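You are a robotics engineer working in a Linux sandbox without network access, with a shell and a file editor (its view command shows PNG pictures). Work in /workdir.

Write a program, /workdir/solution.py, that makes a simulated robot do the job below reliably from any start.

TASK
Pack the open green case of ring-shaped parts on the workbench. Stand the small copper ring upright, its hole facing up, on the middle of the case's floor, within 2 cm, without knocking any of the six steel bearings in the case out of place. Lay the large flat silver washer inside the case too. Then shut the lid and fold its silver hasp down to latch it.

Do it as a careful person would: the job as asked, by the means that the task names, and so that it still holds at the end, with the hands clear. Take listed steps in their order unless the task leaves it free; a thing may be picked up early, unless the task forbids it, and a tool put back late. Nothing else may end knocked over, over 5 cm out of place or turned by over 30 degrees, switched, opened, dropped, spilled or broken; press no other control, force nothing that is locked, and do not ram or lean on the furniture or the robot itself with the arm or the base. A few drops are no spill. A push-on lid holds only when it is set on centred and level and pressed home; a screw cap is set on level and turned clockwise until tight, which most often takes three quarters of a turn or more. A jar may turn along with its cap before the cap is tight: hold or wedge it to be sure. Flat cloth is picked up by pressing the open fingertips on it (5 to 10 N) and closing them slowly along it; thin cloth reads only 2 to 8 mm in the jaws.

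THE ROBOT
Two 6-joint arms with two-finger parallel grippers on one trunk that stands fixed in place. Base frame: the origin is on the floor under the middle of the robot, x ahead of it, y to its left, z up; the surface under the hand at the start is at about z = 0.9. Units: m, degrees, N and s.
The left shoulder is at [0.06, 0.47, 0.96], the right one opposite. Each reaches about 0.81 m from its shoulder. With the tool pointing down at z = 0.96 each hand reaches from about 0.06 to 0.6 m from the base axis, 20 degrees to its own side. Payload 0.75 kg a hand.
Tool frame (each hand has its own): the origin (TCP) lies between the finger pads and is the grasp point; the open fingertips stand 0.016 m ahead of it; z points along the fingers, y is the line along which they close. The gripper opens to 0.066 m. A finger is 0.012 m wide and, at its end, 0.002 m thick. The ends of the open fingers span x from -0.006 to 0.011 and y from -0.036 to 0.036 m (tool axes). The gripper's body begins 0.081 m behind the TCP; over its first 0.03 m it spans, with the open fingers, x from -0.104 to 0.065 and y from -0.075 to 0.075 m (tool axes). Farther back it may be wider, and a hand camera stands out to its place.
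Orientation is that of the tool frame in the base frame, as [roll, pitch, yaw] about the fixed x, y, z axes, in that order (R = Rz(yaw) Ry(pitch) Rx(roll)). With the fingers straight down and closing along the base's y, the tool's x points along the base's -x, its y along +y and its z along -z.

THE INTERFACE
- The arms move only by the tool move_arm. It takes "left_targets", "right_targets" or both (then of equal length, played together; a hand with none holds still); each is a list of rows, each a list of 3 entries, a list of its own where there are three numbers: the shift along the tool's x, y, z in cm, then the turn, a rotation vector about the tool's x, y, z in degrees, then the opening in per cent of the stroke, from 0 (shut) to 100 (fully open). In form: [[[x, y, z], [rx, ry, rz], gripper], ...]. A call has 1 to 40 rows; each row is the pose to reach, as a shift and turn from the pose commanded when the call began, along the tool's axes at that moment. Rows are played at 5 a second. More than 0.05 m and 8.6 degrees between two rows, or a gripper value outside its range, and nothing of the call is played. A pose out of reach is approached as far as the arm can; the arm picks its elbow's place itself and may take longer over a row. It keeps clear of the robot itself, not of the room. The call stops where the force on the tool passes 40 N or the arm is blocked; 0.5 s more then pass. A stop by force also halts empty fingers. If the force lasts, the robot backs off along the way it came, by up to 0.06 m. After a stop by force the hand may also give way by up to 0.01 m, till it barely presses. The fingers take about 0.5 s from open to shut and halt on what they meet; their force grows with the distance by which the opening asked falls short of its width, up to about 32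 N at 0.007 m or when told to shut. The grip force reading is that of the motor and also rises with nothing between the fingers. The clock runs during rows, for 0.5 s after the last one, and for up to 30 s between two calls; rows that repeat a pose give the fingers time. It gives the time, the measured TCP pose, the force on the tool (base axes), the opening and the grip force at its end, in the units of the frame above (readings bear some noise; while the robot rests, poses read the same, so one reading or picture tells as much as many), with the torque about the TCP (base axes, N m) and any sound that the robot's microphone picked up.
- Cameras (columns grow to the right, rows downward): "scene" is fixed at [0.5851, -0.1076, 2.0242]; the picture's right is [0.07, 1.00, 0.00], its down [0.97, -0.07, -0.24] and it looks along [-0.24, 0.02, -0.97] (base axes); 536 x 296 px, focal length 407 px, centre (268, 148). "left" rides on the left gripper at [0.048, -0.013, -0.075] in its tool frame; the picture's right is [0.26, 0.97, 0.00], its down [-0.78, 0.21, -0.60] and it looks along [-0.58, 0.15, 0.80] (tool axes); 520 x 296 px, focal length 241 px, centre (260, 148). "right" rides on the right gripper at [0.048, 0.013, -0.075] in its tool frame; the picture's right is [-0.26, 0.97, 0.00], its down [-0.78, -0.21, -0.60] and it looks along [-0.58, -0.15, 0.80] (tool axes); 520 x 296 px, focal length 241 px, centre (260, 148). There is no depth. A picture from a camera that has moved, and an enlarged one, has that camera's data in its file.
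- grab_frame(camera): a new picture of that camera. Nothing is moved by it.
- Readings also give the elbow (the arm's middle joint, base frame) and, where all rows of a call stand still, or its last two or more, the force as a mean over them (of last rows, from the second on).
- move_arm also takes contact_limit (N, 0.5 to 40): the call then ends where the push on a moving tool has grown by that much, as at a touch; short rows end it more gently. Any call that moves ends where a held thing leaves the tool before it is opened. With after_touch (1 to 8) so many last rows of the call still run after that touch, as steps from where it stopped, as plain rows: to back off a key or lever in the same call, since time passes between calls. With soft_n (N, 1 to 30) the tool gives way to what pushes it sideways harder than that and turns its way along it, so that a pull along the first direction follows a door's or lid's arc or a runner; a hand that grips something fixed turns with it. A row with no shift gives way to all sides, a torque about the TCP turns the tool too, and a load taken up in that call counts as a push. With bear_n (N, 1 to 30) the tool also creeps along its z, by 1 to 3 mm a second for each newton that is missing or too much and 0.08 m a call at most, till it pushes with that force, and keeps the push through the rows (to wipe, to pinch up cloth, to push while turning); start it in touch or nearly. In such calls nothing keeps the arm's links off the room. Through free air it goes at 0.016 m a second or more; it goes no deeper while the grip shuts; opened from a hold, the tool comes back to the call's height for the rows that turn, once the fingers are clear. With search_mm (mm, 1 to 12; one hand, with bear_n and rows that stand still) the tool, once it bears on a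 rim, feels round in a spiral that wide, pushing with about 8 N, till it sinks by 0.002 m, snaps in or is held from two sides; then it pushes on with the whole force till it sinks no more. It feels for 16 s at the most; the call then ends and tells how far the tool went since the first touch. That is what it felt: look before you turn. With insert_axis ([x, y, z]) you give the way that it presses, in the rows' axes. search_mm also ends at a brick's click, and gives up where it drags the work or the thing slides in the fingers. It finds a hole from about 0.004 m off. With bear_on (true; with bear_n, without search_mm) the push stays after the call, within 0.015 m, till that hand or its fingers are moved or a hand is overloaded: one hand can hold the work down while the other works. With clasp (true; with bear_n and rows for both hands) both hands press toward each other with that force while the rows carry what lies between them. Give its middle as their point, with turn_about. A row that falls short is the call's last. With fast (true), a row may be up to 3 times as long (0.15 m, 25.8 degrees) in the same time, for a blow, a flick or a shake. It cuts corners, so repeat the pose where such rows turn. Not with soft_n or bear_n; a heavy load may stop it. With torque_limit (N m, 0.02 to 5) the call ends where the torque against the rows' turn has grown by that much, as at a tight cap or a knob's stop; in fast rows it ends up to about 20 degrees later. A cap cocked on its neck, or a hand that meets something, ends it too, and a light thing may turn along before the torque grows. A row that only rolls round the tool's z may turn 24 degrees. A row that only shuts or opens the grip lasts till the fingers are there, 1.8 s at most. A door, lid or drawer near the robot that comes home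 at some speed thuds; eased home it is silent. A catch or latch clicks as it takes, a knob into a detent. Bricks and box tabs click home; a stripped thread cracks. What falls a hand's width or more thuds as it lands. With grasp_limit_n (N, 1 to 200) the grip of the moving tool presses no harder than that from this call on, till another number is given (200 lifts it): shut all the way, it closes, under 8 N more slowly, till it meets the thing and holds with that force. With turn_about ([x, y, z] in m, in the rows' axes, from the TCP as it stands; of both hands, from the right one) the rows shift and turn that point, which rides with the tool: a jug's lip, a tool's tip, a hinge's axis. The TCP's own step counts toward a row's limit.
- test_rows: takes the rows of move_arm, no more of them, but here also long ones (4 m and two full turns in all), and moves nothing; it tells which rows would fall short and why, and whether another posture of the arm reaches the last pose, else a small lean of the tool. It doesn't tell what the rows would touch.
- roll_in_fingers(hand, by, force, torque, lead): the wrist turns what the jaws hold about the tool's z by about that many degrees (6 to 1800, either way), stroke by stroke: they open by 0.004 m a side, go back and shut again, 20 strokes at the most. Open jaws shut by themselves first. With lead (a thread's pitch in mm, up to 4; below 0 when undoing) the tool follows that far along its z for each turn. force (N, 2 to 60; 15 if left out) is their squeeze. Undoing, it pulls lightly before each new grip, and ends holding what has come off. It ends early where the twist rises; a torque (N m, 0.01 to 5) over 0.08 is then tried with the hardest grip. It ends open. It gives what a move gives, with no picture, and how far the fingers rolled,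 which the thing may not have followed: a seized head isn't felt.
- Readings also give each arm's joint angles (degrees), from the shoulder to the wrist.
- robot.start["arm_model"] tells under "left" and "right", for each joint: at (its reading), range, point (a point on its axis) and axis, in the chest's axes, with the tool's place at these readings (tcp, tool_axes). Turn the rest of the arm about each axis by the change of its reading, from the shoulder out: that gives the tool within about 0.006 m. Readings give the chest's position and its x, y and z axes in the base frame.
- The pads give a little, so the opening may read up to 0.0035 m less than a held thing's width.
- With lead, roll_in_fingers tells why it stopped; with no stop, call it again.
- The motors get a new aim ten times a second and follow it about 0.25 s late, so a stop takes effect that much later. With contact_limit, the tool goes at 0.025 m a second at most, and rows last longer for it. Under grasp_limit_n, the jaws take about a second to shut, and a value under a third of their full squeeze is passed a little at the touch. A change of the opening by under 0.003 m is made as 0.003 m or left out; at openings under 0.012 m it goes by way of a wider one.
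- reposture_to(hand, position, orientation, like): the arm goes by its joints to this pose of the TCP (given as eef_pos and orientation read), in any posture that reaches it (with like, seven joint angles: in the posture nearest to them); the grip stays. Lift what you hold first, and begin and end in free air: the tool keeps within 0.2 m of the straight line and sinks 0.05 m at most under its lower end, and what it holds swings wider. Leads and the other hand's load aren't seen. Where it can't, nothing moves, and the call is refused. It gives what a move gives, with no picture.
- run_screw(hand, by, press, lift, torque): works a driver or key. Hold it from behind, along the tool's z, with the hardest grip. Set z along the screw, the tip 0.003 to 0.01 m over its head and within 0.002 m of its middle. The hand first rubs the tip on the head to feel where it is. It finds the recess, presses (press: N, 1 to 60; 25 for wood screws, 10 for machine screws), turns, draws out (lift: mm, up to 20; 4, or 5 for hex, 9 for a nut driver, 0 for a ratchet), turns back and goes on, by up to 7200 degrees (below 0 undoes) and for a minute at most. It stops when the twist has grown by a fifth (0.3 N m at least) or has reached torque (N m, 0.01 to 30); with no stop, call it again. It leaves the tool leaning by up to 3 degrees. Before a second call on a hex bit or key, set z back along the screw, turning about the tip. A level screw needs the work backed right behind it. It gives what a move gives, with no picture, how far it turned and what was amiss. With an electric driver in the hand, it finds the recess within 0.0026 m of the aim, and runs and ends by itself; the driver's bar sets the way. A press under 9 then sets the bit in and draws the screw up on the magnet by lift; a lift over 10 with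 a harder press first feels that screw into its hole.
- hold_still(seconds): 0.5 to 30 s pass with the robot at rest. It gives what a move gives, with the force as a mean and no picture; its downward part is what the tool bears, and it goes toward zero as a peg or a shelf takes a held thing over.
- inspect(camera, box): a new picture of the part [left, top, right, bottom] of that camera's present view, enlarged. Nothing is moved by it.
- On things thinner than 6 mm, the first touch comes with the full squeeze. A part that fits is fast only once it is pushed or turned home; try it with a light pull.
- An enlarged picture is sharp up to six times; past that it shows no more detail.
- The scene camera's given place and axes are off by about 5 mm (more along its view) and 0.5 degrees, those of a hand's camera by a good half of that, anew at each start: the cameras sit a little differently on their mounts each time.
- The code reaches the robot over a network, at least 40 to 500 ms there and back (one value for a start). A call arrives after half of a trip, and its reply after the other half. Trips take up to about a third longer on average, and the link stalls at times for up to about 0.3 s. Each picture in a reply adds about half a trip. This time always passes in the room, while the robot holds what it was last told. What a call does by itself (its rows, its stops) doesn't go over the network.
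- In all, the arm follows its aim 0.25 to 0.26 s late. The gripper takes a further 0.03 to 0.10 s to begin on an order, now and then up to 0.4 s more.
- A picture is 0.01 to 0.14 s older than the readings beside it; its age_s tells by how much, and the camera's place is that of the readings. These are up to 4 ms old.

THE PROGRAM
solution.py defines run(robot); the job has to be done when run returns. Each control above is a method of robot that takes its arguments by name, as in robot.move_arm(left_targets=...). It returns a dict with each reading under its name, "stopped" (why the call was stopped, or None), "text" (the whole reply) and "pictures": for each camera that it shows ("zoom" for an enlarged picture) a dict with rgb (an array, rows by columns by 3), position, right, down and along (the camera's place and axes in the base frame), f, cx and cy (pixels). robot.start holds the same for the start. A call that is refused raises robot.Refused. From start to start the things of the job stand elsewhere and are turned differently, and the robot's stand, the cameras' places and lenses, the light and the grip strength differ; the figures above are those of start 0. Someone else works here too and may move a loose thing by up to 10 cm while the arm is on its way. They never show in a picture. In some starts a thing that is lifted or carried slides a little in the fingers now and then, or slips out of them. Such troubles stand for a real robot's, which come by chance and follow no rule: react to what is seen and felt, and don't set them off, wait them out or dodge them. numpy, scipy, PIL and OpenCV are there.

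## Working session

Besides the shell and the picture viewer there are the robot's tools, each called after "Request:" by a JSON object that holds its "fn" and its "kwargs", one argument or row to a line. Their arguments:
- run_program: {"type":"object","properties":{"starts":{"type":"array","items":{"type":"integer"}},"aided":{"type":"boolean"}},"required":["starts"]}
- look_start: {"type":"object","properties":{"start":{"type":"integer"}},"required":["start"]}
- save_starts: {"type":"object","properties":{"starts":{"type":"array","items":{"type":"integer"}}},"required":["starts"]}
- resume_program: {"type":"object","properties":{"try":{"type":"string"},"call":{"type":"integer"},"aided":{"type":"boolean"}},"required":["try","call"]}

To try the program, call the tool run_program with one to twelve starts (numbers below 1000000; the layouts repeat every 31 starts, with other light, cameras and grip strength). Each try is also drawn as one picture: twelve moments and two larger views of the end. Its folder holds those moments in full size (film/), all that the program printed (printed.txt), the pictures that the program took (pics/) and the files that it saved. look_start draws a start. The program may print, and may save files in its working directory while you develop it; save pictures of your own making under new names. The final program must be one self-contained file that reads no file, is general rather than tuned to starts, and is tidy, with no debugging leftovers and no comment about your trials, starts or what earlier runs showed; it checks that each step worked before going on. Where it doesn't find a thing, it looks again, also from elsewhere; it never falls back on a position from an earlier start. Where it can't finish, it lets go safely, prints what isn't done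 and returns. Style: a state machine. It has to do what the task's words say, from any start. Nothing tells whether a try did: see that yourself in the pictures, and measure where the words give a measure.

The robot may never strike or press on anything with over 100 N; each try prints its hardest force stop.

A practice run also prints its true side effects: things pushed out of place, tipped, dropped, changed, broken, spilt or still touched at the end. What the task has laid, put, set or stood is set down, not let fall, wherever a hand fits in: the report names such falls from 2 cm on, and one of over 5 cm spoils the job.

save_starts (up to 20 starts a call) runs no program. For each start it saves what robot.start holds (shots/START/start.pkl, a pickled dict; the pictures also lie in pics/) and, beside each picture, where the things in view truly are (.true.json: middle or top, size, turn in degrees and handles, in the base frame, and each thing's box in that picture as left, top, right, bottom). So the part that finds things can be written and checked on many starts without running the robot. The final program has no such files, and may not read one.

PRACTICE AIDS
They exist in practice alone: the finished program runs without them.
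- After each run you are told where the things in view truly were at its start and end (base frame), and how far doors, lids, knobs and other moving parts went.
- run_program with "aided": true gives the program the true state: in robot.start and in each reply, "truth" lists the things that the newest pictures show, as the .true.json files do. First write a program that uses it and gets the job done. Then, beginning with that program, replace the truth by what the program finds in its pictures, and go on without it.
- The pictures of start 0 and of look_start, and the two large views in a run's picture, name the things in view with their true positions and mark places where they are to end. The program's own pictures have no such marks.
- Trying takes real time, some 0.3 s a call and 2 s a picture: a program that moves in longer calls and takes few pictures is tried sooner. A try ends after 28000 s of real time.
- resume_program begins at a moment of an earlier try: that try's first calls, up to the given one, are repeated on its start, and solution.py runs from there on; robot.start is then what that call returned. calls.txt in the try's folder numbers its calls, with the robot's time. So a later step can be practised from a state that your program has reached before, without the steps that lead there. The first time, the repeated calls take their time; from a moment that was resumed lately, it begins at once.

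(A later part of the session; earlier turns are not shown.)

```bash
cd /workdir && cat src/c1_case.py src/c2_find.py
```

```text
# ---------------------------------------------------------------- finding things

class Case:
    """The case: its middle, its yaw and the lid's angle (degrees). Its own x points to the hinge."""

    def __init__(self, x, y, yaw, lid=0.0):
        self.middle, self.yaw, self.lid = np.array([x, y, 0.0]), yaw, lid
        self.axes = turn("z", yaw)

    def world(self, points):
        return self.middle + np.asarray(points, float) @ self.axes.T

    def local(self, points):
        return (np.asarray(points, float) - self.middle) @ self.axes

    def lid_frame(self, angle):
        """Hinge point and axes: from the hinge to the free edge, along the hinge, out of the lid's top."""
        a = np.radians(angle)
        axes = np.array([[-np.cos(a), 0, np.sin(a)], [0, 1, 0], [np.sin(a), 0, np.cos(a)]])
        return self.world([CASE_X, 0, BENCH_Z + CASE_H]), self.axes @ axes

    def solids(self):
        hinge, axes = self.lid_frame(self.lid)
        return [self.world(box((-CASE_X, CASE_X), (-CASE_Y, CASE_Y), (BENCH_Z, BENCH_Z + CASE_H))),
                hinge + box((0, 2 * CASE_X), (-CASE_Y, CASE_Y), (0, LID_T)) @ axes.T]

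    def hasp_solids(self, angle):
        parts = (box((-0.001, 0), (-0.0115, 0.0115), (-HASP_LENGTH, 0)),
                 box((-0.010, 0), (-0.009, 0.009), (-HASP_LENGTH, 0.002 - HASP_LENGTH)))
        return [self.world(HASP_PIVOT + part @ turn("y", angle).T) for part in parts]

    def holds(self, points, margin=0.0):
        return np.all(np.abs(self.local(points)[..., :2]) + CASE_WALL + margin < [CASE_X, CASE_Y], -1)

    def ground(self, point):
        return FLOOR_Z if self.holds(point) else BENCH_Z


def find_case(view, hidden, shut=False):
    """The case in the largest green patch that has its outline, or None."""
    green = ~without_specks(~is_green(view.rgb), 3)
    _, labels, stats, _ = cv2.connectedComponentsWithStats(green.astype(np.uint8))
    areas = stats[1:, cv2.CC_STAT_AREA]
    patches = [labels == 1 + i for i in np.argsort(-areas)[:3] if areas[i] > areas.max() / 4]
    return next(filter(None, (fit_case(view, hidden, patch, shut) for patch in patches)), None)


def fit_case(view, hidden, patch, shut):
    """Fit the case's outline to the patch; None if it does not fit."""
    pixels = outline_of(enlarge(patch.astype(np.float32), 2) > 0.5, 2)
    pixels = pixels[~hidden[tuple(pixels.round().astype(int).T[::-1])]]
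    x, y, _ = view.on_level(np.argwhere(patch).mean(0)[::-1], BENCH_Z + CASE_H)
    if shut:
        pixels = pixels[view.on_level(pixels, BENCH_Z + CASE_H)[:, 0] < x + 0.7 * CASE_X]
    if len(pixels) < 100:
        return None
    pixels = pixels[::len(pixels) // 300 + 1]
    per_mm = 0.001 * view.f / np.linalg.norm(view.pos - [x, y, BENCH_Z])
    best, best_score = None, 0.0
    for lid in [0] if shut else [110, 60, 10]:
        for yaw in (0, -30, 30):
            count = 3 if shut else 4
            fit, miss = fit_outline(view, pixels, lambda p: Case(*p).solids(), (x - 0.0003 * lid, y, yaw, lid)[:count],
                                    np.array([0.01, 0.01, 4, 5])[:count], per_mm * np.array([15, 4, 1.5]))
            case = Case(*fit)
            model = view.cover(case.solids()) & ~hidden
            filled = (model & patch).sum() / max((model | patch & ~hidden).sum(), 1)
            score = np.mean(miss < 1 + 2 * per_mm)
            if score > best_score and filled > 0.6 and -15 < case.lid < 125 and abs(case.yaw) < 50:
                best, best_score = case, score
            if best_score > 0.85:
                return best
    return best if best_score > 0.55 else None


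class Part:
    """The ring or the washer: the place under its middle and, for a ring that lies, its axis' heading."""

    def __init__(self, foot, lying=None, clarity=0.0):
        self.foot, self.lying, self.clarity = np.array(foot, float), lying, clarity


def on_bench(points, back_margin=0.0):
    low, high = WORK_AREA[0], np.subtract(WORK_AREA[1], (back_margin, 0))
    return np.all((points[..., :2] > low) & (points[..., :2] < high), -1)


def spokes(count=24):
    angles = np.arange(count) * 2 * np.pi / count
    return np.stack([np.cos(angles), np.sin(angles)], 1)


def shifted(image, cells):
    return np.roll(image, -np.round(cells).astype(int), (0, 1))


def tube(middle, axes, radius, length):
    """A cylinder along the last of the axes."""
    rim = radius * spokes(16) @ axes[:, :2].T
    return np.vstack([middle + rim + end * length / 2 * axes[:, 2] for end in (-1, 1)])


def ring_solid(part):
    if part.lying is None:
        return tube(part.foot + UP * RING_H / 2, np.eye(3), RING_R, RING_H)
    return tube(part.foot + UP * RING_R, turn("z", part.lying) @ turn("y", 90), RING_R, RING_H)


def standing_ring(view, light, foot):
    """The ring near foot whose bright rim and dark hole face up, or None."""
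    cell, half = 0.0005, 62
    above = view.on_level(view.pixels(foot + UP * RING_H / 2), foot[2] + RING_H / 2)
    grid = level_grid(above - half * cell, (2 * half + 1,) * 2, foot[2] + RING_H, cell)
    top = view.sample(light, grid)
    step = [shifted(top, u * 0.89 * RING_R / cell) - shifted(top, u * 0.64 * RING_R / cell) for u in spokes()]
    score = (np.percentile(step, 15, axis=0) + np.mean(step, 0))[25:-25, 25:-25] / 2
    i, j = np.unravel_index(np.argmax(score), score.shape)
    return Part(grid[i + 25, j + 25] - UP * RING_H, clarity=score[i, j]) if score[i, j] > 0.3 else None


def lying_ring(view, light, patch, ground):
    """The ring on its side that fills the patch, or None. Its axis runs along the streaks of light on it."""
    hull = cv2.convexHull(np.argwhere(patch)[:, ::-1].astype(np.int32))
    filled = cv2.fillConvexPoly(np.zeros(patch.shape, np.uint8), hull, 1) > 0
    middle = view.on_level(np.argwhere(filled).mean(0)[::-1], ground + RING_R)
    along, around = np.meshgrid(np.linspace(-0.3, 0.3, 7) * RING_H, np.linspace(-0.9, 0.9, 13))
    best, best_score = None, 0.0
    for heading in range(0, 180, 5):
        axis = turn("z", heading)[:, 0]
        across = unit(np.cross(axis, view.pos - middle))
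        barrel = np.stack([along, RING_R * np.sin(around), RING_R * np.cos(around)], -1)
        shade = view.sample(light, middle + barrel @ np.stack([axis, across, np.cross(across, axis)]))
        ring = Part(middle - UP * RING_R, heading)
        model = view.cover([ring_solid(ring)])
        overlap = (model & filled).sum() / (model | filled).sum()
        score = overlap - 0.5 * shade.std(1).mean() / (shade.std() + 0.03)
        if overlap > 0.6 and score > best_score:
            best, best_score = ring, score
    return best


def find_rings(view, hidden, case):
    """All copper patches of the ring's size and shape."""
    light, red, yellow = tones(cv2.GaussianBlur(view.rgb, (0, 0), 0.6))
    wood = ~hidden & (red > 0) & (yellow > 0.05)
    redder = red - (np.median(red[wood]) if wood.mean() > 0.1 else 0.15)
    copper = (redder > 0.2) & (yellow < 1.6 * red) & ~hidden
    per_mm = 0.001 * view.f / (view.pos[2] - BENCH_Z)
    count, labels, stats, centres = cv2.connectedComponentsWithStats(grow(copper, 3 + 2 * int(per_mm)).astype(np.uint8))
    rings = []
    for label in range(1, count):
        foot = view.on_level(centres[label], BENCH_Z + RING_H / 2)
        foot = view.on_level(centres[label], case.ground(foot) + RING_H / 2) - UP * RING_H / 2
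        width = 2 * RING_R * view.f / np.linalg.norm(view.pos - foot)
        if not (on_bench(foot, 0.06) and 8 < width and 0.6 * width < stats[label, 2:4].max() < 2 * width + 3):
            continue
        patch = copper & (labels == label)
        ring = standing_ring(view, light, foot)
        if ring is None or np.mean(grow(view.cover([ring_solid(ring)]), 3 + int(width / 8))[patch]) < 0.85:
            whole = not grow(patch, 5)[hidden].any() and view.shows(foot, 0.6 * width)
            ring = lying_ring(view, light, patch, foot[2]) if whole and redder[patch].max() > 0.35 else None
        if ring is not None:
            rings.append(ring)
    return rings


class Edges:
    """The edges of light and colour on a level grid of millimetres."""

    def __init__(self, view, grid, valid):
        light, self.red, yellow = (view.sample(tone, grid) for tone in tones(cv2.GaussianBlur(view.rgb, (0, 0), 0.7)))
        di, dj = np.gradient(np.stack([light, 2.5 * self.red, 1.5 * yellow], -1), axis=(0, 1))
        weight = ~grow(~valid, 3)
        self.even, self.mixed, self.total = (cv2.GaussianBlur(t.sum(-1) * weight, (0, 0), 0.8)
                                             for t in (di * di - dj * dj, 2 * di * dj, di * di + dj * dj))

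    def circle(self, radius):
        """For each spoke, the strength of the edge that runs round every cell at that radius."""
        radial = [shifted((c * c - s * s) * self.even + 2 * c * s * self.mixed, 1000 * radius * np.array([c, s]))
                  for c, s in spokes()]
        return np.sqrt(np.maximum(radial, 0))


def in_sight(view, hidden, grid):
    return view.shows(grid) & (view.sample(hidden.astype(np.float32), grid) < 0.01)


def find_washers(view, hidden, case, around, level, radius):
    """Plain grey discs of the washer's size with a hole, within radius of around; the clearest first."""
    half = int(1000 * radius) + 20
    grid = level_grid(around - half / 1000, (2 * half + 1,) * 2, level + WASHER_H)
    valid = in_sight(view, hidden, grid) & on_bench(grid)
    if valid.sum() < 1000:
        return []
    (i0, j0), (i1, j1) = np.argwhere(valid).min(0), np.argwhere(valid).max(0) + 1
    grid, valid = grid[i0:i1, j0:j1], valid[i0:i1, j0:j1]
    edges = Edges(view, grid, valid)
    rim = np.sort(edges.circle(0.98 * WASHER_R), 0)[4:12].mean(0)
    face = np.sqrt(np.median([shifted(edges.total, 600 * WASHER_R * u) for u in spokes(12)], 0))
    score = rim / (face + 0.006) * valid
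    washers = []
    for _ in range(4):
        i, j = np.unravel_index(np.argmax(score), score.shape)
        if score[i, j] < 1.2:
            break
        distance = apart(grid, grid[i, j])
        holed = np.sqrt(edges.total[distance < 0.005].mean()) > 1.8 * (face[i, j] + 0.006)
        if holed and abs(np.median(edges.red[valid & (distance < WASHER_R - 0.003)])) < 0.22:
            top = view.on_level(view.pixels(grid[i, j]), case.ground(grid[i, j]) + WASHER_H)
            washers.append(Part(top - UP * WASHER_H, clarity=score[i, j]))
        score[distance < 2 * WASHER_R] = 0
    return washers


def find_bearings(view, hidden, case):
    """Middles of the nested circles of a bearing's size on the case's floor, in the case's own axes."""
    local = level_grid((-CASE_X, -CASE_Y), (int(2000 * CASE_X), int(2000 * CASE_Y)), FLOOR_Z + BEARING_H)
    grid = case.world(local)
    over_wall = case.holds(view.on_level(view.pixels(grid), BENCH_Z + CASE_H))
    edges = Edges(view, grid, in_sight(view, hidden, grid) & case.holds(grid) & over_wall)
    rings = np.mean([edges.circle(share * BEARING_R) for share in (0.4, 0.6, 0.8, 1.0)], 0)
    score = np.sort(rings, 0)[2:10].mean(0) * case.holds(grid, 0.7 * BEARING_R)
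    least, bearings = max(0.05, 0.25 * score.max()), []
    while score.max() > least:
        bearings.append(local[np.unravel_index(np.argmax(score), score.shape)])
        score[apart(local, bearings[-1]) < 2 * BEARING_R] = 0
    return bearings


def find_hasp(view, hidden, case):
    """The angle of a hasp that is nearly down, from its outline on the green wall; None if that does not fit."""
    light, red, _ = tones(cv2.GaussianBlur(view.rgb, (0, 0), 0.7))
    reach = grow(view.cover(case.hasp_solids(0)), 41) & ~hidden
    if reach.sum() < 1000:
        return None
    wall = reach & (red <= np.median(red[reach]))
    metal = enlarge(np.minimum(red - np.median(red[wall]) - 0.28, light - np.median(light[wall]) + 0.3), 2) > 0
    count, labels = cv2.connectedComponents(without_specks(metal, 5).astype(np.uint8))
    patches = [labels == label for label in range(1, count) if reach[labels[::2, ::2] == label].all()]
    pixels = outline_of(max(patches, key=np.sum), 2)[::2] if patches else []
    if len(pixels) < 50:
        return None
    sideways = view.axes[:, :2]
    fit, miss = fit_outline(view, pixels, lambda p: [solid + sideways @ p[1:] for solid in case.hasp_solids(p[0])],
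                            (5, 0, 0), np.array([5, 0.002, 0.002]), (8, 3, 1))
    return fit[0] if np.mean(miss < 1.5) > 0.7 else None


def find_clutter(bench):
    """Cells of the map that are neither wood nor the green case."""
    light, red, yellow = tones(cv2.GaussianBlur(bench.rgb, (0, 0), 1.2))
    known = bench.seen & on_bench(bench.grid) & ~grow(is_green(bench.rgb), 9)
    if not known.any():
        return known
    light, red, yellow = (tone - np.median(tone[known]) for tone in (light, red, yellow))
    odd = known & ((np.abs(red) > 0.17) | (yellow > 0.3) | (yellow < -0.2) & (light < -0.5))
    _, labels, stats, _ = cv2.connectedComponentsWithStats(grow(odd, 5).astype(np.uint8))
    return odd & (stats[:, 2:4].max(1) > 22)[labels]
```

```bash
cd /workdir && cat src/d_arm.py
```

```text
# ---------------------------------------------------------------- arms

def finger_solids(opening, length):
    """The last length of both fingers (tool axes)."""
    solids = []
    for side in (-1, 1):
        parts = []
        for back, thick in ((0.0, 0.002), (min(length, 0.03), 0.002 + 0.56 * min(length, 0.03)),
                            (length, 0.002 + min(0.56 * length, 0.03))):
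            half = TIP_HALF + 0.175 * back
            parts.append(box((TIP[0] - half, TIP[0] + half), side * (opening / 2 + np.array([0, thick])),
                             (TIP[2] - back,)))
        solids.append(np.concatenate(parts))
    return solids


def hand_solids(p, R, opening):
    """Fingers, their rail, the bracket, the camera and the motor."""
    parts = finger_solids(opening, 0.06) + [
        box((-0.02, 0.025), np.array([-1, 1]) * (opening / 2 + 0.038), (-0.081, -0.044)),
        box((-0.03, 0.036), (-0.075, 0.075), (-0.11, -0.081)),
        box((-0.118, -0.03), (-0.024, 0.024), (-0.15, -0.085)),
        box((0.036, 0.065), (-0.035, 0.035), (-0.1, -0.063)),
        box((-0.035, 0.035), (-0.035, 0.035), (-0.23, -0.11))]
    return [p + part @ R.T for part in parts]


class Chain:
    """Kinematics of one arm."""

    def __init__(self, model, chest):
        self.used = [i for i, axis in enumerate(model["axis"]) if np.any(axis)]
        self.zero = np.radians(model["at"])[self.used]
        self.limits = np.radians(model["range"])[self.used]
        self.axes = np.array([unit(np.array(model["axis"][i])) for i in self.used])
        self.points = np.array(model["point"])[self.used] + chest
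        self.tcp = np.array(model["tcp"]) + chest
        self.tool = Rot.from_matrix(np.transpose(model["tool_axes"])).as_matrix()

    def forward(self, q):
        """TCP, tool axes, the joints' points and the Jacobian."""
        R, t, axes, points = np.eye(3), np.zeros(3), [], []
        for axis, point, Q in zip(self.axes, self.points, rotmat(self.axes * (q - self.zero)[:, None])):
            axes.append(R @ axis)
            points.append(R @ point + t)
            t, R = t + R @ (point - Q @ point), R @ Q
        tcp, axes, points = R @ self.tcp + t, np.array(axes), np.array(points)
        return tcp, R @ self.tool, points, np.vstack([np.cross(axes, tcp - points).T, axes.T])

    def inverse(self, p, R, q):
        for _ in range(12):
            tcp, axes, _, J = self.forward(q)
            miss = np.r_[p - tcp, rotvec(R @ axes.T)]
            if np.abs(miss).max() < 2e-5:
                break
            q = q + np.clip(np.linalg.solve(J.T @ J + 2e-5 * np.eye(6), J.T @ miss), -0.4, 0.4)
        return q, J

    def posture(self, p, R):
        """Joint angles for a pose, with the elbow up and the wrist bent forward."""
        wrist = p - WRIST_BACK * R[:, 2] - self.points[1]
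        swing = np.arctan2(wrist[1], wrist[0]) * self.axes[0][2]
        q = np.array([swing, 0.3, 1.4, 0.0, 1.2, 0.0])
        q[5] = rotvec(R @ self.forward(q)[1].T) @ self.forward(q)[3][3:, 5]
        for _ in range(3):
            q, _ = self.inverse(p, R, q)
        if q[4] < 0:
            q = q + [0, 0, 0, np.pi, -2 * q[4], np.pi]
        return (q + np.pi) % (2 * np.pi) - np.pi

    def allows(self, p, R):
        q = self.posture(p, R)
        within = np.all((q > self.limits[:, 0] + 0.1) & (q < self.limits[:, 1] - 0.1))
        return within and q[4] > 0.25 and np.linalg.norm(self.forward(q)[0] - p) < 0.002


class Offset:
    """Shift and turn from a hand's reading to its true pose on the map.

    It is put down to an offset in each joint and to the map's own shift and turn, fitted to all looks so far.
    """
    SPREAD = np.r_[np.radians([0.2, 0.4, 0.7, 1.8, 1.5, 1.8]), 0.02, 0.02, 0.003, 0.01]
    NOISE = np.repeat([0.001, 0.004], 3)

    def __init__(self, chain):
        self.chain = chain
        self.weight, self.evidence = np.diag(self.SPREAD ** -2.0), np.zeros(10)
        self.causes, self.unexplained = np.zeros(10), np.zeros(6)

    def effects(self, q):
        tcp, _, _, J = self.chain.forward(q)
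        return np.c_[J, np.eye(6, 3), np.r_[np.cross(UP, tcp), UP]]

    def at(self, q):
        offset = self.effects(q) @ self.causes + self.unexplained
        return offset[:3], rotmat(offset[3:])

    def learn(self, q, shift, twist):
        offset, effects = np.r_[shift, rotvec(twist)], self.effects(q)
        self.weight += effects.T / self.NOISE ** 2 @ effects
        self.evidence += effects.T / self.NOISE ** 2 @ offset
        self.causes = np.linalg.solve(self.weight, self.evidence)
        self.unexplained = offset - effects @ self.causes


class Arm:
    """One arm, driven by true poses in the frame of the bench map."""

    def __init__(self, robot, side, bench):
        self.robot, self.side, self.bench = robot, side, bench
        self.chain = Chain(robot.start["arm_model"][side], np.array(robot.start["chest position"]))
        self.shoulder, self.offset, self.placed_at = self.chain.points[1], Offset(self.chain), None
        self.take_in(robot.start)
        self.aim, self.adrift = self.read, False
        self.rest = (self.shoulder + [0.15, 0, 0.2], tool_axes(0, 0))
        self.grip, self.taken_at = self.opening, None
        self.way, self.trim = np.zeros(6), np.zeros(6)
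        self.camera = Camera(robot, side)
        given, (p, R) = self.camera.first, self.read
        self.mount = (R.T @ (given.pos - p), R.T @ given.axes)
        self.mount_known = False
        self.calibrate_mount(given)

    def take_in(self, reply):
        side = self.side
        self.read = (np.array(reply[side + "_eef_pos"], float), turn("xyz", reply[side + "_orientation"]))
        self.joints = np.radians(reply[side + "_joint angles"])[self.chain.used]
        self.shift, self.twist = self.offset.at(self.joints)
        self.opening = reply[side + "_opening"]

    @property
    def pose(self):
        return self.read[0] + self.shift, self.twist @ self.read[1]

    @property
    def is_gripping(self):
        return self.grip == 0 and self.opening > 0.006

    def solids(self):
        joints = self.chain.forward(self.joints)[2] + self.shift
        cube = box(*[(-0.045, 0.045)] * 3)
        links = [np.vstack([a + cube, b + cube]) for a, b in zip(joints, joints[1:])]
        return hand_solids(*self.pose, self.opening) + links

    def stretch(self, p, R):
        """Distance from the shoulder to the wrist."""
        return np.linalg.norm(p - self.shift - WRIST_BACK * R[:, 2] - self.shoulder)

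    def bearing_of(self, point):
        return np.degrees(np.arctan2(*(point - self.shoulder)[1::-1]))

    def calibrate_mount(self, view):
        """Find the camera's true place on the hand from the outline of the fingertips."""
        view = view.placed(*self.mount)
        tips = finger_solids(self.opening, 0.012)
        near = grow(view.cover(tips), 41)
        red = view.rgb[..., 0]
        level = 0.5 * (np.percentile(red[near], 8) + np.percentile(red[near], 70))
        pixels = outline_of(enlarge(red, 3) < level, 3)
        pixels = pixels[near[tuple(pixels.round().astype(int).T[::-1])]][::2]
        if len(pixels) < 50:
            return
        fingers = finger_solids(self.opening, 0.03)
        offset, miss = fit_outline(view, pixels, lambda x: [f - x for f in fingers], np.zeros(3), 0.001, (6, 2, 0.7))
        if np.mean(miss < 1.0) > 0.6 and np.linalg.norm(offset) < 0.013:
            self.mount, self.mount_known = (self.mount[0] + offset, self.mount[1]), True

    def hand_view(self, view):
        p, R = self.pose
        return view.placed(p + R @ self.mount[0], R @ self.mount[1])

    def unhidden(self, view):
        """Pixels of the hand's camera that the fingers leave free."""
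        bulk = [box((-0.02, 0.03), side * (self.opening / 2 + np.array([0, 0.04])), (-0.06, -0.04)) for side in (-1, 1)]
        return ~grow(view.placed(*self.mount).cover(finger_solids(self.opening, 0.06) + bulk), 9)

    def look(self):
        """Take a picture and correct the hand's pose by it, if it shows enough of the bench."""
        view = self.camera.grab()
        if not self.mount_known and self.opening > 0.03:
            self.calibrate_mount(view)
        free = self.unhidden(view) & ~grow(is_green(view.rgb), 7)
        moved = np.inf if self.placed_at is None else (
            np.linalg.norm(self.read[0] - self.placed_at[0])
            + 0.2 * np.linalg.norm(rotvec(self.read[1] @ self.placed_at[1].T)))
        doubt = np.minimum([0.016, 0.08], np.array([0.001, 0.004]) + moved * np.array([0.025, 0.1]))
        fix = self.bench.register(self.hand_view(view), free, self.pose[0], doubt)
        if fix is not None:
            self.shift, self.twist, self.placed_at = self.shift + fix[:3], rotmat(fix[3:]) @ self.twist, self.read
            self.offset.learn(self.joints, self.shift, self.twist)
        return self.hand_view(view)

    def lead(self, reach):
        """Joint angles by which the command runs ahead, against the joints' friction."""
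        lead = 0.15 * self.way
        lead[1] = -4.1 * reach if self.way[1] < 0 else -0.1
        lead[2] = -0.5 if self.way[2] < 0 else 0.2
        return np.radians(lead) + self.trim

    def commands(self, poses, step):
        """Commanded poses, one a row, that take the hand through the true poses.

        The TCP goes straight; over a wide turn the tool turns as even motions of the joints would turn it.
        """
        p0, R0 = self.read
        q, _ = self.chain.inverse(p0, R0, self.joints)
        result = []
        for p, R in poses:
            wide = np.linalg.norm(rotvec(R0.T @ R)) > 0.5
            q0, q1 = q, self.chain.posture(p - self.shift, R)
            shift, twist = self.offset.at(q1)
            p, R = p - shift, twist.T @ R
            swing = rotvec(R0.T @ R)
            angle = max(np.linalg.norm(swing), wide * np.abs(q1 - q0).max())
            count = int(max(np.linalg.norm(p - p0) / step, angle / min(4 * step, 0.125))) + 1
            for t in np.arange(1, count + 1) / count:
                pt = p0 + t * (p - p0)
                Rt = self.chain.forward(q0 + t * (q1 - q0))[1] if wide and t < 1 else R0 @ rotmat(t * swing)
                wrist = pt - WRIST_BACK * Rt[:, 2] - self.shoulder
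                pt = pt - unit(wrist) * max(0, np.linalg.norm(wrist) - WRIST_REACH - 0.005)
                last, (q, J) = q, self.chain.inverse(pt, Rt, q)
                self.way = np.where(np.abs(q - last) > 0.001, np.sign(q - last), self.way)
                ahead = J @ self.lead(np.linalg.norm((pt - self.shoulder)[:2]))
                result.append((pt + ahead[:3], rotmat(ahead[3:]) @ Rt))
            p0, R0 = p, R
        return result

    def play(self, commands, **options):
        """Send commanded poses as rows. False if the call was cut short."""
        rows, (p0, R0) = [], self.aim
        for p, R in commands:
            swing = rotvec(R0.T @ R)
            count = int(max(np.linalg.norm(p - p0) / 0.045, np.linalg.norm(swing) / 0.14)) + 1
            rows += [(p0 + t * (p - p0), R0 @ rotmat(t * swing)) for t in np.arange(1, count + 1) / count]
            p0, R0 = p, R
        percent = float(np.clip(100 * self.grip / STROKE, 0, 100))
        for first in range(0, len(rows), 40):
            part, (p0, R0) = rows[first:first + 40], self.aim
            targets = [[(R0.T @ (p - p0) * 100).tolist(), np.degrees(rotvec(R0.T @ R)).tolist(), percent]
                       for p, R in part]
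            reply = self.robot.move_arm(**{self.side + "_targets": targets}, **options)
            self.take_in(reply)
            self.aim = part[-1]
            if reply["stopped"] or "out of reach" in reply["text"]:
                self.aim, self.way, self.trim, self.adrift = self.read, np.zeros(6), np.zeros(6), True
                return False
        return True

    def move(self, *poses, step=0.025, **options):
        commands = self.commands(poses, step)
        return self.play(commands + commands[-1:], **options)

    def press_line(self):
        """Down, and a little toward the shoulder, as the soft arm spreads under a load."""
        return unit(-UP - 0.12 * turn("z", self.bearing_of(self.read[0]))[:, 0])

    def bear_down(self, newtons):
        """Press, and keep pressing till the hand is moved."""
        self.adrift = True
        axis = self.aim[1].T @ self.press_line()
        self.play([self.aim] * 8, bear_n=newtons, bear_on=True, insert_axis=axis.tolist())

    def is_bearing(self):
        return self.side + "_still pressing with" in self.robot.hold_still(seconds=0.5)

    def ease_off(self):
        """Lift the hand from a press, whose command may have crept 0.08 m into the work."""
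        self.move((self.pose[0] - 0.11 * self.press_line(), self.pose[1]), step=0.012)

    def anchor(self):
        """In free air, make the commanded pose known again after a stop or a press has shifted it."""
        if self.adrift:
            p, R = self.read
            angles = Rot.from_matrix(R).as_euler("xyz", degrees=True)
            self.take_in(self.robot.reposture_to(hand=self.side, position=p.tolist(), orientation=angles.tolist()))
            self.aim, self.way, self.trim, self.adrift = (p, R), np.zeros(6), np.zeros(6), False

    def settle(self, p, R, within=0.002, tries=3):
        """Work off what the soft joints leave between the hand and the pose, in free air."""
        for _ in range(tries):
            here, axes = self.pose
            miss = np.r_[p - here, rotvec(R @ axes.T)]
            if np.linalg.norm(miss * [1, 1, 0.3, 0.1, 0.1, 0.1]) < within:
                break
            J = self.chain.forward(self.joints)[3]
            change = np.linalg.solve(J.T @ J + 2e-5 * np.eye(6), J.T @ miss)
            gain = np.where(change * self.way < 0, 0.4, 0.9)
            self.trim = np.clip(self.trim + gain * change, -0.025, 0.025)
            if not self.move((p, R)):
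                return False
        return True

    def set_grip(self, opening, **options):
        self.grip = opening
        return self.play([self.aim] * 2, **options)
```

```bash
cd /workdir && cat src/e1_plan.py
```

```text
# ---------------------------------------------------------------- planning

@dataclass(frozen=True)
class Kind:
    """A kind of part: its size, the fingertips' height over its foot (at zero they press), and the
    heights over that from which the hand looks at it."""
    name: str
    radius: float
    height: float
    gap: float
    hovers: tuple

    def opening(self, tight):
        """The jaws' opening round the part: tight to let go of it, and to take it from among the bearings."""
        return 2 * self.radius + (0.009 if tight else 0.017)

    def is_held(self, arm):
        return -0.008 < arm.opening - 2 * self.radius < 0.003

    def grasp(self, foot, heading, lean):
        """Pose of the hand whose fingers close on such a part."""
        R = tool_axes(heading, lean)
        if self.gap > 0:
            pinch = TIP - [0, 0, 0.005]
        else:
            pinch = TIP + [0.7 * TIP_HALF * np.clip(lean / 15, -1, 1), 0, 0]
        p = foot - R @ pinch
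        p[2] = foot[2] + self.gap + tips_below(R, 0)
        return p, R


RING = Kind("ring", RING_R, RING_H, 0.002, (0.026,))
WASHER = Kind("washer", WASHER_R, WASHER_H, 0.0, (0.035, 0.012))


def tips_below(R, opening):
    """How far the lowest corner of the fingertips lies under the TCP."""
    return TIP_SKIN - min((finger @ R.T)[:, 2].min() for finger in finger_solids(opening, 0.03))


def raised(pose, height):
    return pose[0] + height * UP, pose[1]


def overhead(pose):
    """The pose at the height at which the fingers and their load clear the case's walls."""
    return raised(pose, max(0, CARRY_Z - pose[0][2]))


def hand_cloud(opening):
    """Points all over the hand (tool axes)."""
    cloud = []
    for solid in hand_solids(np.zeros(3), np.eye(3), opening):
        spacing = 0.006 if solid[:, 2].max() > 0 else 0.016
        a, b = solid[np.array(np.triu_indices(len(solid), 1))]
        points = (a + np.linspace(0, 1, 13)[:, None, None] * (b - a)).reshape(-1, 3)
        cloud += [solid, points[np.unique((points / spacing).round(), axis=0, return_index=True)[1]]]
    return np.vstack(cloud)


def off_prism(across, along):
    """Signed distance from a prism, given those from its sides and from its ends."""
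    return np.hypot(np.maximum(across, 0), np.maximum(along, 0)) + np.minimum(np.maximum(across, along), 0)


def off_rectangle(points, half):
    return off_prism(*(np.abs(points[:, :2]) - half).T)


def crowding(distances, wanted):
    """Cost of coming nearer than wanted, steep where things would touch."""
    nearest = distances.min()
    return 4 * max(0, 1 - nearest / wanted) ** 2 + 5000 * max(0, 0.003 - nearest)


@dataclass
class Plan:
    """How an arm takes a part and brings it by the gate to the goal.

    take and leave are heading and lean; lifts are the part's heights at even steps from the goal back to the gate.
    """
    cost: float
    arm: Arm
    take: tuple
    leave: tuple
    goal: np.ndarray
    gate: np.ndarray = None
    lifts: list = None


class Planner:
    """Chooses arm, heading and lean so that the hand keeps clear of the case and of what stands about."""
    LEANS = (-25, -15, 0, 10, 18, 25, 30, 35)
    HEADINGS = range(0, 360, 15)
    CLUTTER_H = 0.03

    def __init__(self, arms, case, back, clutter, bits, kind, part, failed):
        """From back on the bench may be full of tools. bits are the small things as (middle, radius, top);
        failed are the headings with which the part was missed before."""
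        self.arms, self.case, self.back, self.bits = arms, case, back, bits
        self.kind, self.part, self.failed = kind, part, failed
        grid = level_grid(BenchMap.CORNER, BenchMap.SHAPE, BENCH_Z)
        free = ~clutter | (apart(grid, part.foot) < kind.radius + 0.01) | case.holds(grid)
        self.room = cv2.distanceTransform(free.astype(np.uint8), cv2.DIST_L2, 3) / 1000
        self.clouds = {"take": hand_cloud(kind.opening(case.holds(part.foot))), "leave": hand_cloud(kind.opening(True))}

    def off_walls(self, points):
        local = self.case.local(points)
        half = np.array([CASE_X, CASE_Y])
        across = np.maximum(off_rectangle(local, half), -off_rectangle(local, half - CASE_WALL))
        return off_prism(across, points[:, 2] - BENCH_Z - CASE_H)

    def off_lid(self, points):
        hinge, axes = self.case.lid_frame(self.case.lid)
        local = (points - hinge) @ axes - [CASE_X, 0, LID_T / 2]
        return off_prism(off_rectangle(local, (CASE_X, CASE_Y)), np.abs(local[:, 2]) - LID_T / 2)

    def off_small_things(self, points):
        cells = np.clip(((points[:, :2] - BenchMap.CORNER) * 1000).astype(int), 0, np.array(BenchMap.SHAPE) - 1)
        z = points[:, 2]
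        distances = [off_prism(self.room[tuple(cells.T)], z - BENCH_Z - self.CLUTTER_H)]
        distances += [off_prism(apart(points, middle) - radius, z - top) for middle, radius, top in self.bits]
        return np.min(distances, 0)

    def cost(self, arm, stage, foot, heading, lean):
        p, R = self.kind.grasp(foot, heading, lean)
        high = overhead((p, R))[0]
        stretch = arm.stretch(high, R)
        roll = abs((heading - arm.bearing_of(p - WRIST_BACK * R[:, 2]) + 180) % 360 - 180)
        if stretch > WRIST_REACH or stretch < 0.22 or roll > 160:
            return np.inf
        points = p + self.clouds[stage] @ R.T
        body = points[self.clouds[stage][:, 2] < -0.04]
        way = np.vstack([points] + [body + high - p - [back, 0, 0] for back in (0, 0.03, 0.06)])
        beyond = np.maximum(points[:, 0] - self.back, 0) * np.minimum(points[:, 2] - BENCH_Z, 0.15)
        repeats = sum(stage == "take" and np.cos(np.radians(heading - other)) > 0.8 for other in self.failed)
        return (crowding(self.off_walls(points), 0.018) + crowding(self.off_lid(way), 0.025)
                + crowding(self.off_small_things(points[points[:, 2] < BENCH_Z + 0.06]), 0.018)
                + crowding(body[:, 2] - foot[2], 0.025) + 2500 * beyond.max()
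                + (max(0, stretch - 0.54) / 0.04) ** 2 + (roll / 130) ** 2 + (lean / 35) ** 2 + 2 * repeats)

    def best(self, arm, stage, foot, lean, headings):
        """Cost and (heading, lean) of the best pose that the joints allow."""
        for cost, heading in sorted((self.cost(arm, stage, foot, heading, lean), heading) for heading in headings):
            if cost < np.inf and arm.chain.allows(*self.kind.grasp(foot, heading, lean)):
                return cost, (heading, lean)
        return np.inf, None

    def grips(self):
        """Headings and lean to take the part, lean to leave it, and a cost.

        A ring that lies is tipped upright between the two leans, or else only brought into the open.
        """
        if self.part.lying is None:
            return [(self.HEADINGS, lean, lean, 0) for lean in self.LEANS]
        square = self.part.lying + np.arange(0, 360, 90)
        return ([(square[::2], lean, lean - np.sign(lean) * 66, 0) for lean in (-35, -28, 28, 35)]
                + [(square, lean, lean, 8) for lean in self.LEANS])

    def carry(self, goal):
        """The best way for one arm to move the part to the goal, or None."""
        plans = []
        for arm in self.arms:
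            for headings, lean, final_lean, extra in self.grips():
                first, take = self.best(arm, "take", self.part.foot, lean, headings)
                if take is not None:
                    second, leave = self.best(arm, "leave", goal, final_lean, self.HEADINGS)
                    plans.append(Plan(first + second + extra, arm, take, leave, goal))
        return min((plan for plan in plans if plan.cost < np.inf), key=lambda plan: plan.cost, default=None)

    def open_spot(self):
        """A free place on the bench beside the case that both arms reach well, near the part."""
        spots = level_grid((0.30, -0.3), (8, 31), BENCH_Z, 0.02).reshape(-1, 3)
        room = np.min([self.off_walls(spots), self.off_lid(spots + 0.1 * UP), self.off_small_things(spots)], 0)
        far = np.max([apart(spots, arm.shoulder) for arm in self.arms], 0)
        cost = 30 * np.maximum(0.065 - room, 0) + 10 * np.maximum(far - 0.56, 0) + apart(spots, self.part.foot)
        return spots[np.argmin(cost + 10 * self.case.holds(spots))]

    def gate(self, plan):
        """The place outside the case's wall from which the part gets to its goal without passing over anything."""
        def cost(gate):
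            way = np.linspace(gate, plan.goal, 20)
            room = min((apart(way, middle).min() - radius for middle, radius, _ in self.bits), default=1)
            stretch = plan.arm.stretch(*overhead(self.kind.grasp(gate, *plan.leave)))
            length = apart(self.part.foot, gate) + apart(gate, plan.goal)
            return length + 20 * max(0, 0.022 - room) + 50 * max(0, stretch - WRIST_REACH + 0.01)

        if self.case.holds(self.part.foot) or not self.case.holds(plan.goal):
            return plan.goal
        front, side = CASE_X + self.kind.radius, CASE_Y + self.kind.radius
        gates = [(0, -side), (0, side)] + [(-front, y) for y in np.linspace(-0.14, 0.14, 29)]
        return min((self.case.world([x, y, FLOOR_Z]) for x, y in gates), key=cost)

    def lifts(self, plan):
        """The least heights at which the hand and its load keep clear of things, from the goal back to the gate."""
        p, R = self.kind.grasp(plan.goal, *plan.leave)
        load = tube(plan.goal + UP * self.kind.height / 2, np.eye(3), self.kind.radius, self.kind.height)
        points = np.vstack([p + self.clouds["leave"] @ R.T, load])

        def room(shift):
            return min(off(points + shift).min() for off in (self.off_walls, self.off_lid, self.off_small_things))

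        lifts, lift = [], 0.018
        for shift in np.linspace(np.zeros(3), plan.gate - plan.goal, int(apart(plan.gate, plan.goal) / 0.012) + 1):
            while p[2] + lift < CARRY_Z and room(shift + lift * UP) < 0.014:
                lift += 0.003
            lifts.append(lift)
        return lifts

    def plan(self, goal):
        """Straight to the goal if one arm does that well, else to a place where the other arm takes over."""
        plan = self.carry(goal) if self.part.lying is None else None
        spot = self.open_spot()
        if plan is None or plan.cost > 9 and apart(spot, self.part.foot) > 0.03:
            relay = self.carry(spot)
            if plan is None or relay is not None and relay.cost + 6 < plan.cost:
                plan = relay
        if plan is not None:
            plan.gate = self.gate(plan)
            plan.lifts = self.lifts(plan)
        return plan
```

```bash
cd /workdir && sed -n 1,270p src/e2_job.py
```

```text
# ---------------------------------------------------------------- the job

class GiveUp(Exception):
    """The job cannot be finished."""


class Job:
    """State machine. Each state looks whether its goal holds, works on it if not, and names the next state."""
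    STEPS = {"survey": "survey the bench", "place_ring": "stand the ring in the case",
             "place_washer": "lay the washer in the case", "shut_lid": "shut the lid", "latch": "latch the hasp"}
    TRIES = {"survey": 2, "place_ring": 12, "place_washer": 10, "shut_lid": 8, "latch": 3}

    def __init__(self, robot):
        self.robot, self.bench = robot, BenchMap()
        self.left, self.right = self.arms = [Arm(robot, side, self.bench) for side in ("left", "right")]
        self.scene = Camera(robot, "scene")
        self.eye = self.scene.first
        self.case = self.case_seen = self.back = self.clutter = None
        self.stray_green, self.lid_guided = 100, False
        self.bearings, self.bearings_in_view, self.misses = [], 0, []
        self.parts, self.slipped = {}, set()
        self.tries = dict.fromkeys(self.TRIES, 0)

    def run(self):
        state = "survey"
        try:
            while state is not None:
                self.tries[state] += 1
                if self.tries[state] > self.TRIES[state]:
                    raise GiveUp("it did not work in several tries")
                try:
                    state = getattr(self, state)()
                except (self.robot.Refused, ValueError, cv2.error) as trouble:
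                    print(f"Trying again to {self.STEPS[state]}: {trouble}")
                    self.let_go()
        except GiveUp as reason:
            self.let_go()
            steps = list(self.STEPS.values())
            print(f"Not done ({reason}): " + ", ".join(steps[steps.index(self.STEPS[state]):]))
        else:
            print("Done: the ring and the washer are in the case, the lid is shut and the hasp is latched.")

    # ------------------------------------------------------------ states

    def survey(self):
        for arm in self.arms:
            self.park(arm)
        tiles = list(self.tiles())
        for view, hidden in tiles:
            self.bench.add(view, hidden)
        self.bench.finish()
        self.clutter = find_clutter(self.bench)
        self.locate_case()
        self.back = self.case.middle[0] + CASE_X + 0.015
        for kind in (RING, WASHER):
            self.note(kind, self.likeliest(kind, tiles))
        for arm in self.arms:
            self.align(arm)
        self.locate_bearings()
        return "place_ring"

    def place_ring(self):
        ring = self.locate(RING)
        goal = self.case.world([0, 0, FLOOR_Z])
        if ring.lying is None and apart(ring.foot, goal) < 0.012:
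            return "place_washer"
        self.transfer(RING, goal)
        return "place_ring"

    def place_washer(self):
        """A washer that slipped and fell in by the wall is taken up again and laid, as long as tries are left."""
        washer = self.locate(WASHER)
        choosy = WASHER in self.slipped and self.tries["place_washer"] < self.TRIES["place_washer"] - 2
        if not self.case.holds(washer.foot, 0.045 if choosy else 0.0):
            self.transfer(WASHER, self.washer_spot())
            return "place_washer"
        ring = self.locate(RING)
        if ring.lying is not None or apart(ring.foot, self.case.middle) > 0.015:
            return "place_ring"
        unseen = self.bearings_in_view - self.bearings_in_place()
        if unseen > 0:
            print(f"{unseen} of the bearings are no longer seen in their places.")
        return "shut_lid"

    def shut_lid(self):
        self.locate_case()
        if self.lid_is_shut():
            return "latch"
        packed = self.parts_in_place()
        slant = self.reach_lid(self.right)
        disturbed = self.tries["shut_lid"] == 1 and self.parts_in_place() < packed
        if slant is not None and not disturbed:
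            self.lid_guided = True
            self.lower_lid(self.right, slant)
        self.park(self.right)
        return "place_ring" if disturbed else "shut_lid"

    def latch(self):
        self.locate_case(shut=True)
        latched = self.hold_lid(self.right) and self.press_hasp_home(self.left, self.right)
        self.left.adrift |= not latched
        self.right.ease_off()
        self.let_go()
        return None if latched else "shut_lid"

    # ------------------------------------------------------------ looking

    def zoom(self, middle, times):
        """An enlarged picture of the scene camera, and what the arms hide of it."""
        size = np.array(self.eye.rgb.shape[1::-1])
        half = size / times / 2
        middle = np.clip(middle, half, size - half)
        frame = np.r_[middle - half, middle + half].round().astype(int).tolist()
        view = self.scene.zoom(frame)
        return view, view.cover(self.left.solids() + self.right.solids())

    def zoom_on(self, point, times):
        return self.zoom(self.eye.pixels(point), times)

    def tiles(self, times=2.75):
        """Overlapping enlarged pictures of all the bench that the scene camera shows."""
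        size = np.array(self.eye.rgb.shape[1::-1])
        places = self.bench.grid[::10, ::10]
        wanted = self.eye.pixels(places[on_bench(places, 0.06)])
        for step in np.ndindex(3, 3):
            middle = size / times / 2 + np.array(step) * (size - size / times) / 2
            if np.all(np.abs(wanted - middle) < size / 6, 1).sum() > 5:
                yield self.zoom(middle, times)

    def hand_views(self, near):
        """Pictures of the bench and into the case through the hands, first from nearest to that point."""
        for arm in sorted(self.arms, key=lambda arm: apart(arm.shoulder, near)):
            side = np.sign(arm.shoulder[1])
            places = [(x, side * y, lean) for x, lean in ((0.29, 0), (0.38, 15)) for y in (0.39, 0.22)] + [(0.29, 0, 5)]
            if self.case is not None:
                places.append((self.case.middle[0] - 0.07, self.case.middle[1] + 0.05 * side, 15))
            for x, y, lean in sorted(places, key=lambda place: apart(np.array(place), near)):
                arm.grip = STROKE
                if arm.move((np.array([x, y, BENCH_Z + 0.17]), tool_axes(0, lean))):
                    yield self.hand_look(arm)
            self.park(arm)

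    @staticmethod
    def hand_look(arm):
        view = arm.look()
        return view, ~arm.unhidden(view)

    def locate_case(self, shut=False):
        """Find the case anew: near where it was, in the whole scene, else through the hands."""
        if self.case is not None and self.refit_case(shut):
            return
        self.case_seen = None
        whole = self.scene.grab()
        case = find_case(whole, whole.cover(self.left.solids() + self.right.solids()), shut)
        if case is None:
            case = next(filter(None, (find_case(*view, shut) for view in self.hand_views(np.zeros(3)))), None)
            self.let_go()
        if case is None:
            raise GiveUp("the case was not found")
        self.case = case
        self.refit_case(shut)

    def refit_case(self, shut=False):
        """Measure the case closely, near where it was. True if it is there."""
        point = self.case.world([0.02, 0, BENCH_Z + 0.06])
        view, hidden = self.zoom_on(point, 1.8)
        case = find_case(view, hidden, shut)
        if case is not None:
            covered = is_green(view.rgb) | view.cover(case.solids()) | hidden
            self.case, self.case_seen = case, (point, grow(covered, 5))
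        return case is not None

    def case_has_moved(self):
        """True if new green shows outside the case's last outline. Each alarm raises the bar for the next."""
        if self.case_seen is None:
            return False
        point, before = self.case_seen
        view, hidden = self.zoom_on(point, 1.8)
        new_green = without_specks(is_green(view.rgb) & ~before & ~hidden, 3).sum()
        moved = new_green > self.stray_green
        if moved:
            self.stray_green = 2 * new_green
        return moved

    def sightings(self, kind, view, hidden, near=None):
        """The parts of that kind in the picture; with near, only those close to that part."""
        if kind is RING:
            found = find_rings(view, hidden, self.case)
        elif near is None:
            found = find_washers(view, hidden, self.case, self.case.middle + BENCH_Z * UP, BENCH_Z, 0.7)
        else:
            found = find_washers(view, hidden, self.case, near.foot, near.foot[2], 0.03)
        return [part for part in found if near is None or apart(part.foot, near.foot) < 0.025]

    def misses_at(self, part):
        """Headings with which a hand has failed to take something at the part's place."""
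        return [heading for foot, heading in self.misses if apart(part.foot, foot) < 0.012]

    def likeliest(self, kind, views):
        found = [part for view, hidden in views for part in self.sightings(kind, view, hidden)]
        for part in sorted(found, key=lambda part: (len(self.misses_at(part)), -part.clarity)):
            confirmed = self.confirm(kind, part)
            if confirmed is not None:
                return confirmed
        return None

    def confirm(self, kind, part):
        """The part as the closest picture of the scene camera shows it, or None."""
        if not self.eye.shows(part.foot):
            return None
        return next(iter(self.sightings(kind, *self.zoom_on(part.foot, 6), near=part)), None)

    def note(self, kind, part):
        self.parts.pop(kind, None)
        if part is not None:
            self.parts[kind] = part

    def locate(self, kind):
        """Find the case and the part anew: where it was, all over the scene, else through the hands."""
        self.locate_case()
        last = self.parts.get(kind)
        part = None if last is None or self.misses_at(last) else self.confirm(kind, last)
        part = part or self.likeliest(kind, self.tiles())
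        if part is None or len(self.misses_at(part)) == 3:
            near = last.foot if last is not None else self.right.shoulder if kind is RING else self.left.shoulder
            for seen in (seen for view in self.hand_views(near) for seen in self.sightings(kind, *view)):
                if not self.misses_at(seen):
                    part = seen
                    break
                part = part or seen
            self.let_go()
        if part is None:
            raise GiveUp(f"the {kind.name} was not found")
        self.note(kind, part)
        return part

    def parts_in_place(self):
        """How many of the parts the scene camera shows where they were last seen."""
        seen = [(part, self.confirm(kind, part)) for kind, part in self.parts.items()]
        return sum(now is not None and apart(now.foot, was.foot) < 0.008 for was, now in seen)

    def locate_bearings(self):
        """Find all the bearings. The hands look for the hidden ones, and line up on those that are known."""
        self.bearings = self.see_bearings()[:BEARING_COUNT]
        self.bearings_in_view = len(self.bearings)
        views = self.hand_views(self.case.middle)
        while len(self.bearings) < BEARING_COUNT and (view := next(views, None)):
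            found = find_bearings(*view, self.case)
            gaps = [known - seen for seen in found for known in self.bearings if apart(seen, known) < 3 * BEARING_R]
            shift = np.median(gaps, 0) if gaps else 0
            self.bearings += [seen + shift for seen in found
                              if all(apart(seen + shift, known) > 2 * BEARING_R for known in self.bearings)]
        self.let_go()

    def see_bearings(self):
        view, hidden = self.zoom_on(self.case.world([0, 0, FLOOR_Z]), 3)
        parts = [tube(part.foot + UP * kind.height / 2, np.eye(3), kind.radius + 0.003, kind.height + 0.004)
                 for kind, part in self.parts.items()]
        return find_bearings(view, hidden | view.cover(parts), self.case)

    def bearings_in_place(self):
        now = self.see_bearings()
        return sum(any(apart(was, bearing) < 0.008 for bearing in now) for was in self.bearings)

    def lid_is_shut(self):
        """True if the outline says so, or if the lid was guided down and now hides the ring and the bearings."""
        if self.case.lid < 30:
            return True
        return (self.lid_guided and self.confirm(RING, Part(self.case.world([0, 0, FLOOR_Z]))) is None
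                and self.bearings_in_place() <= self.bearings_in_view / 2)
```

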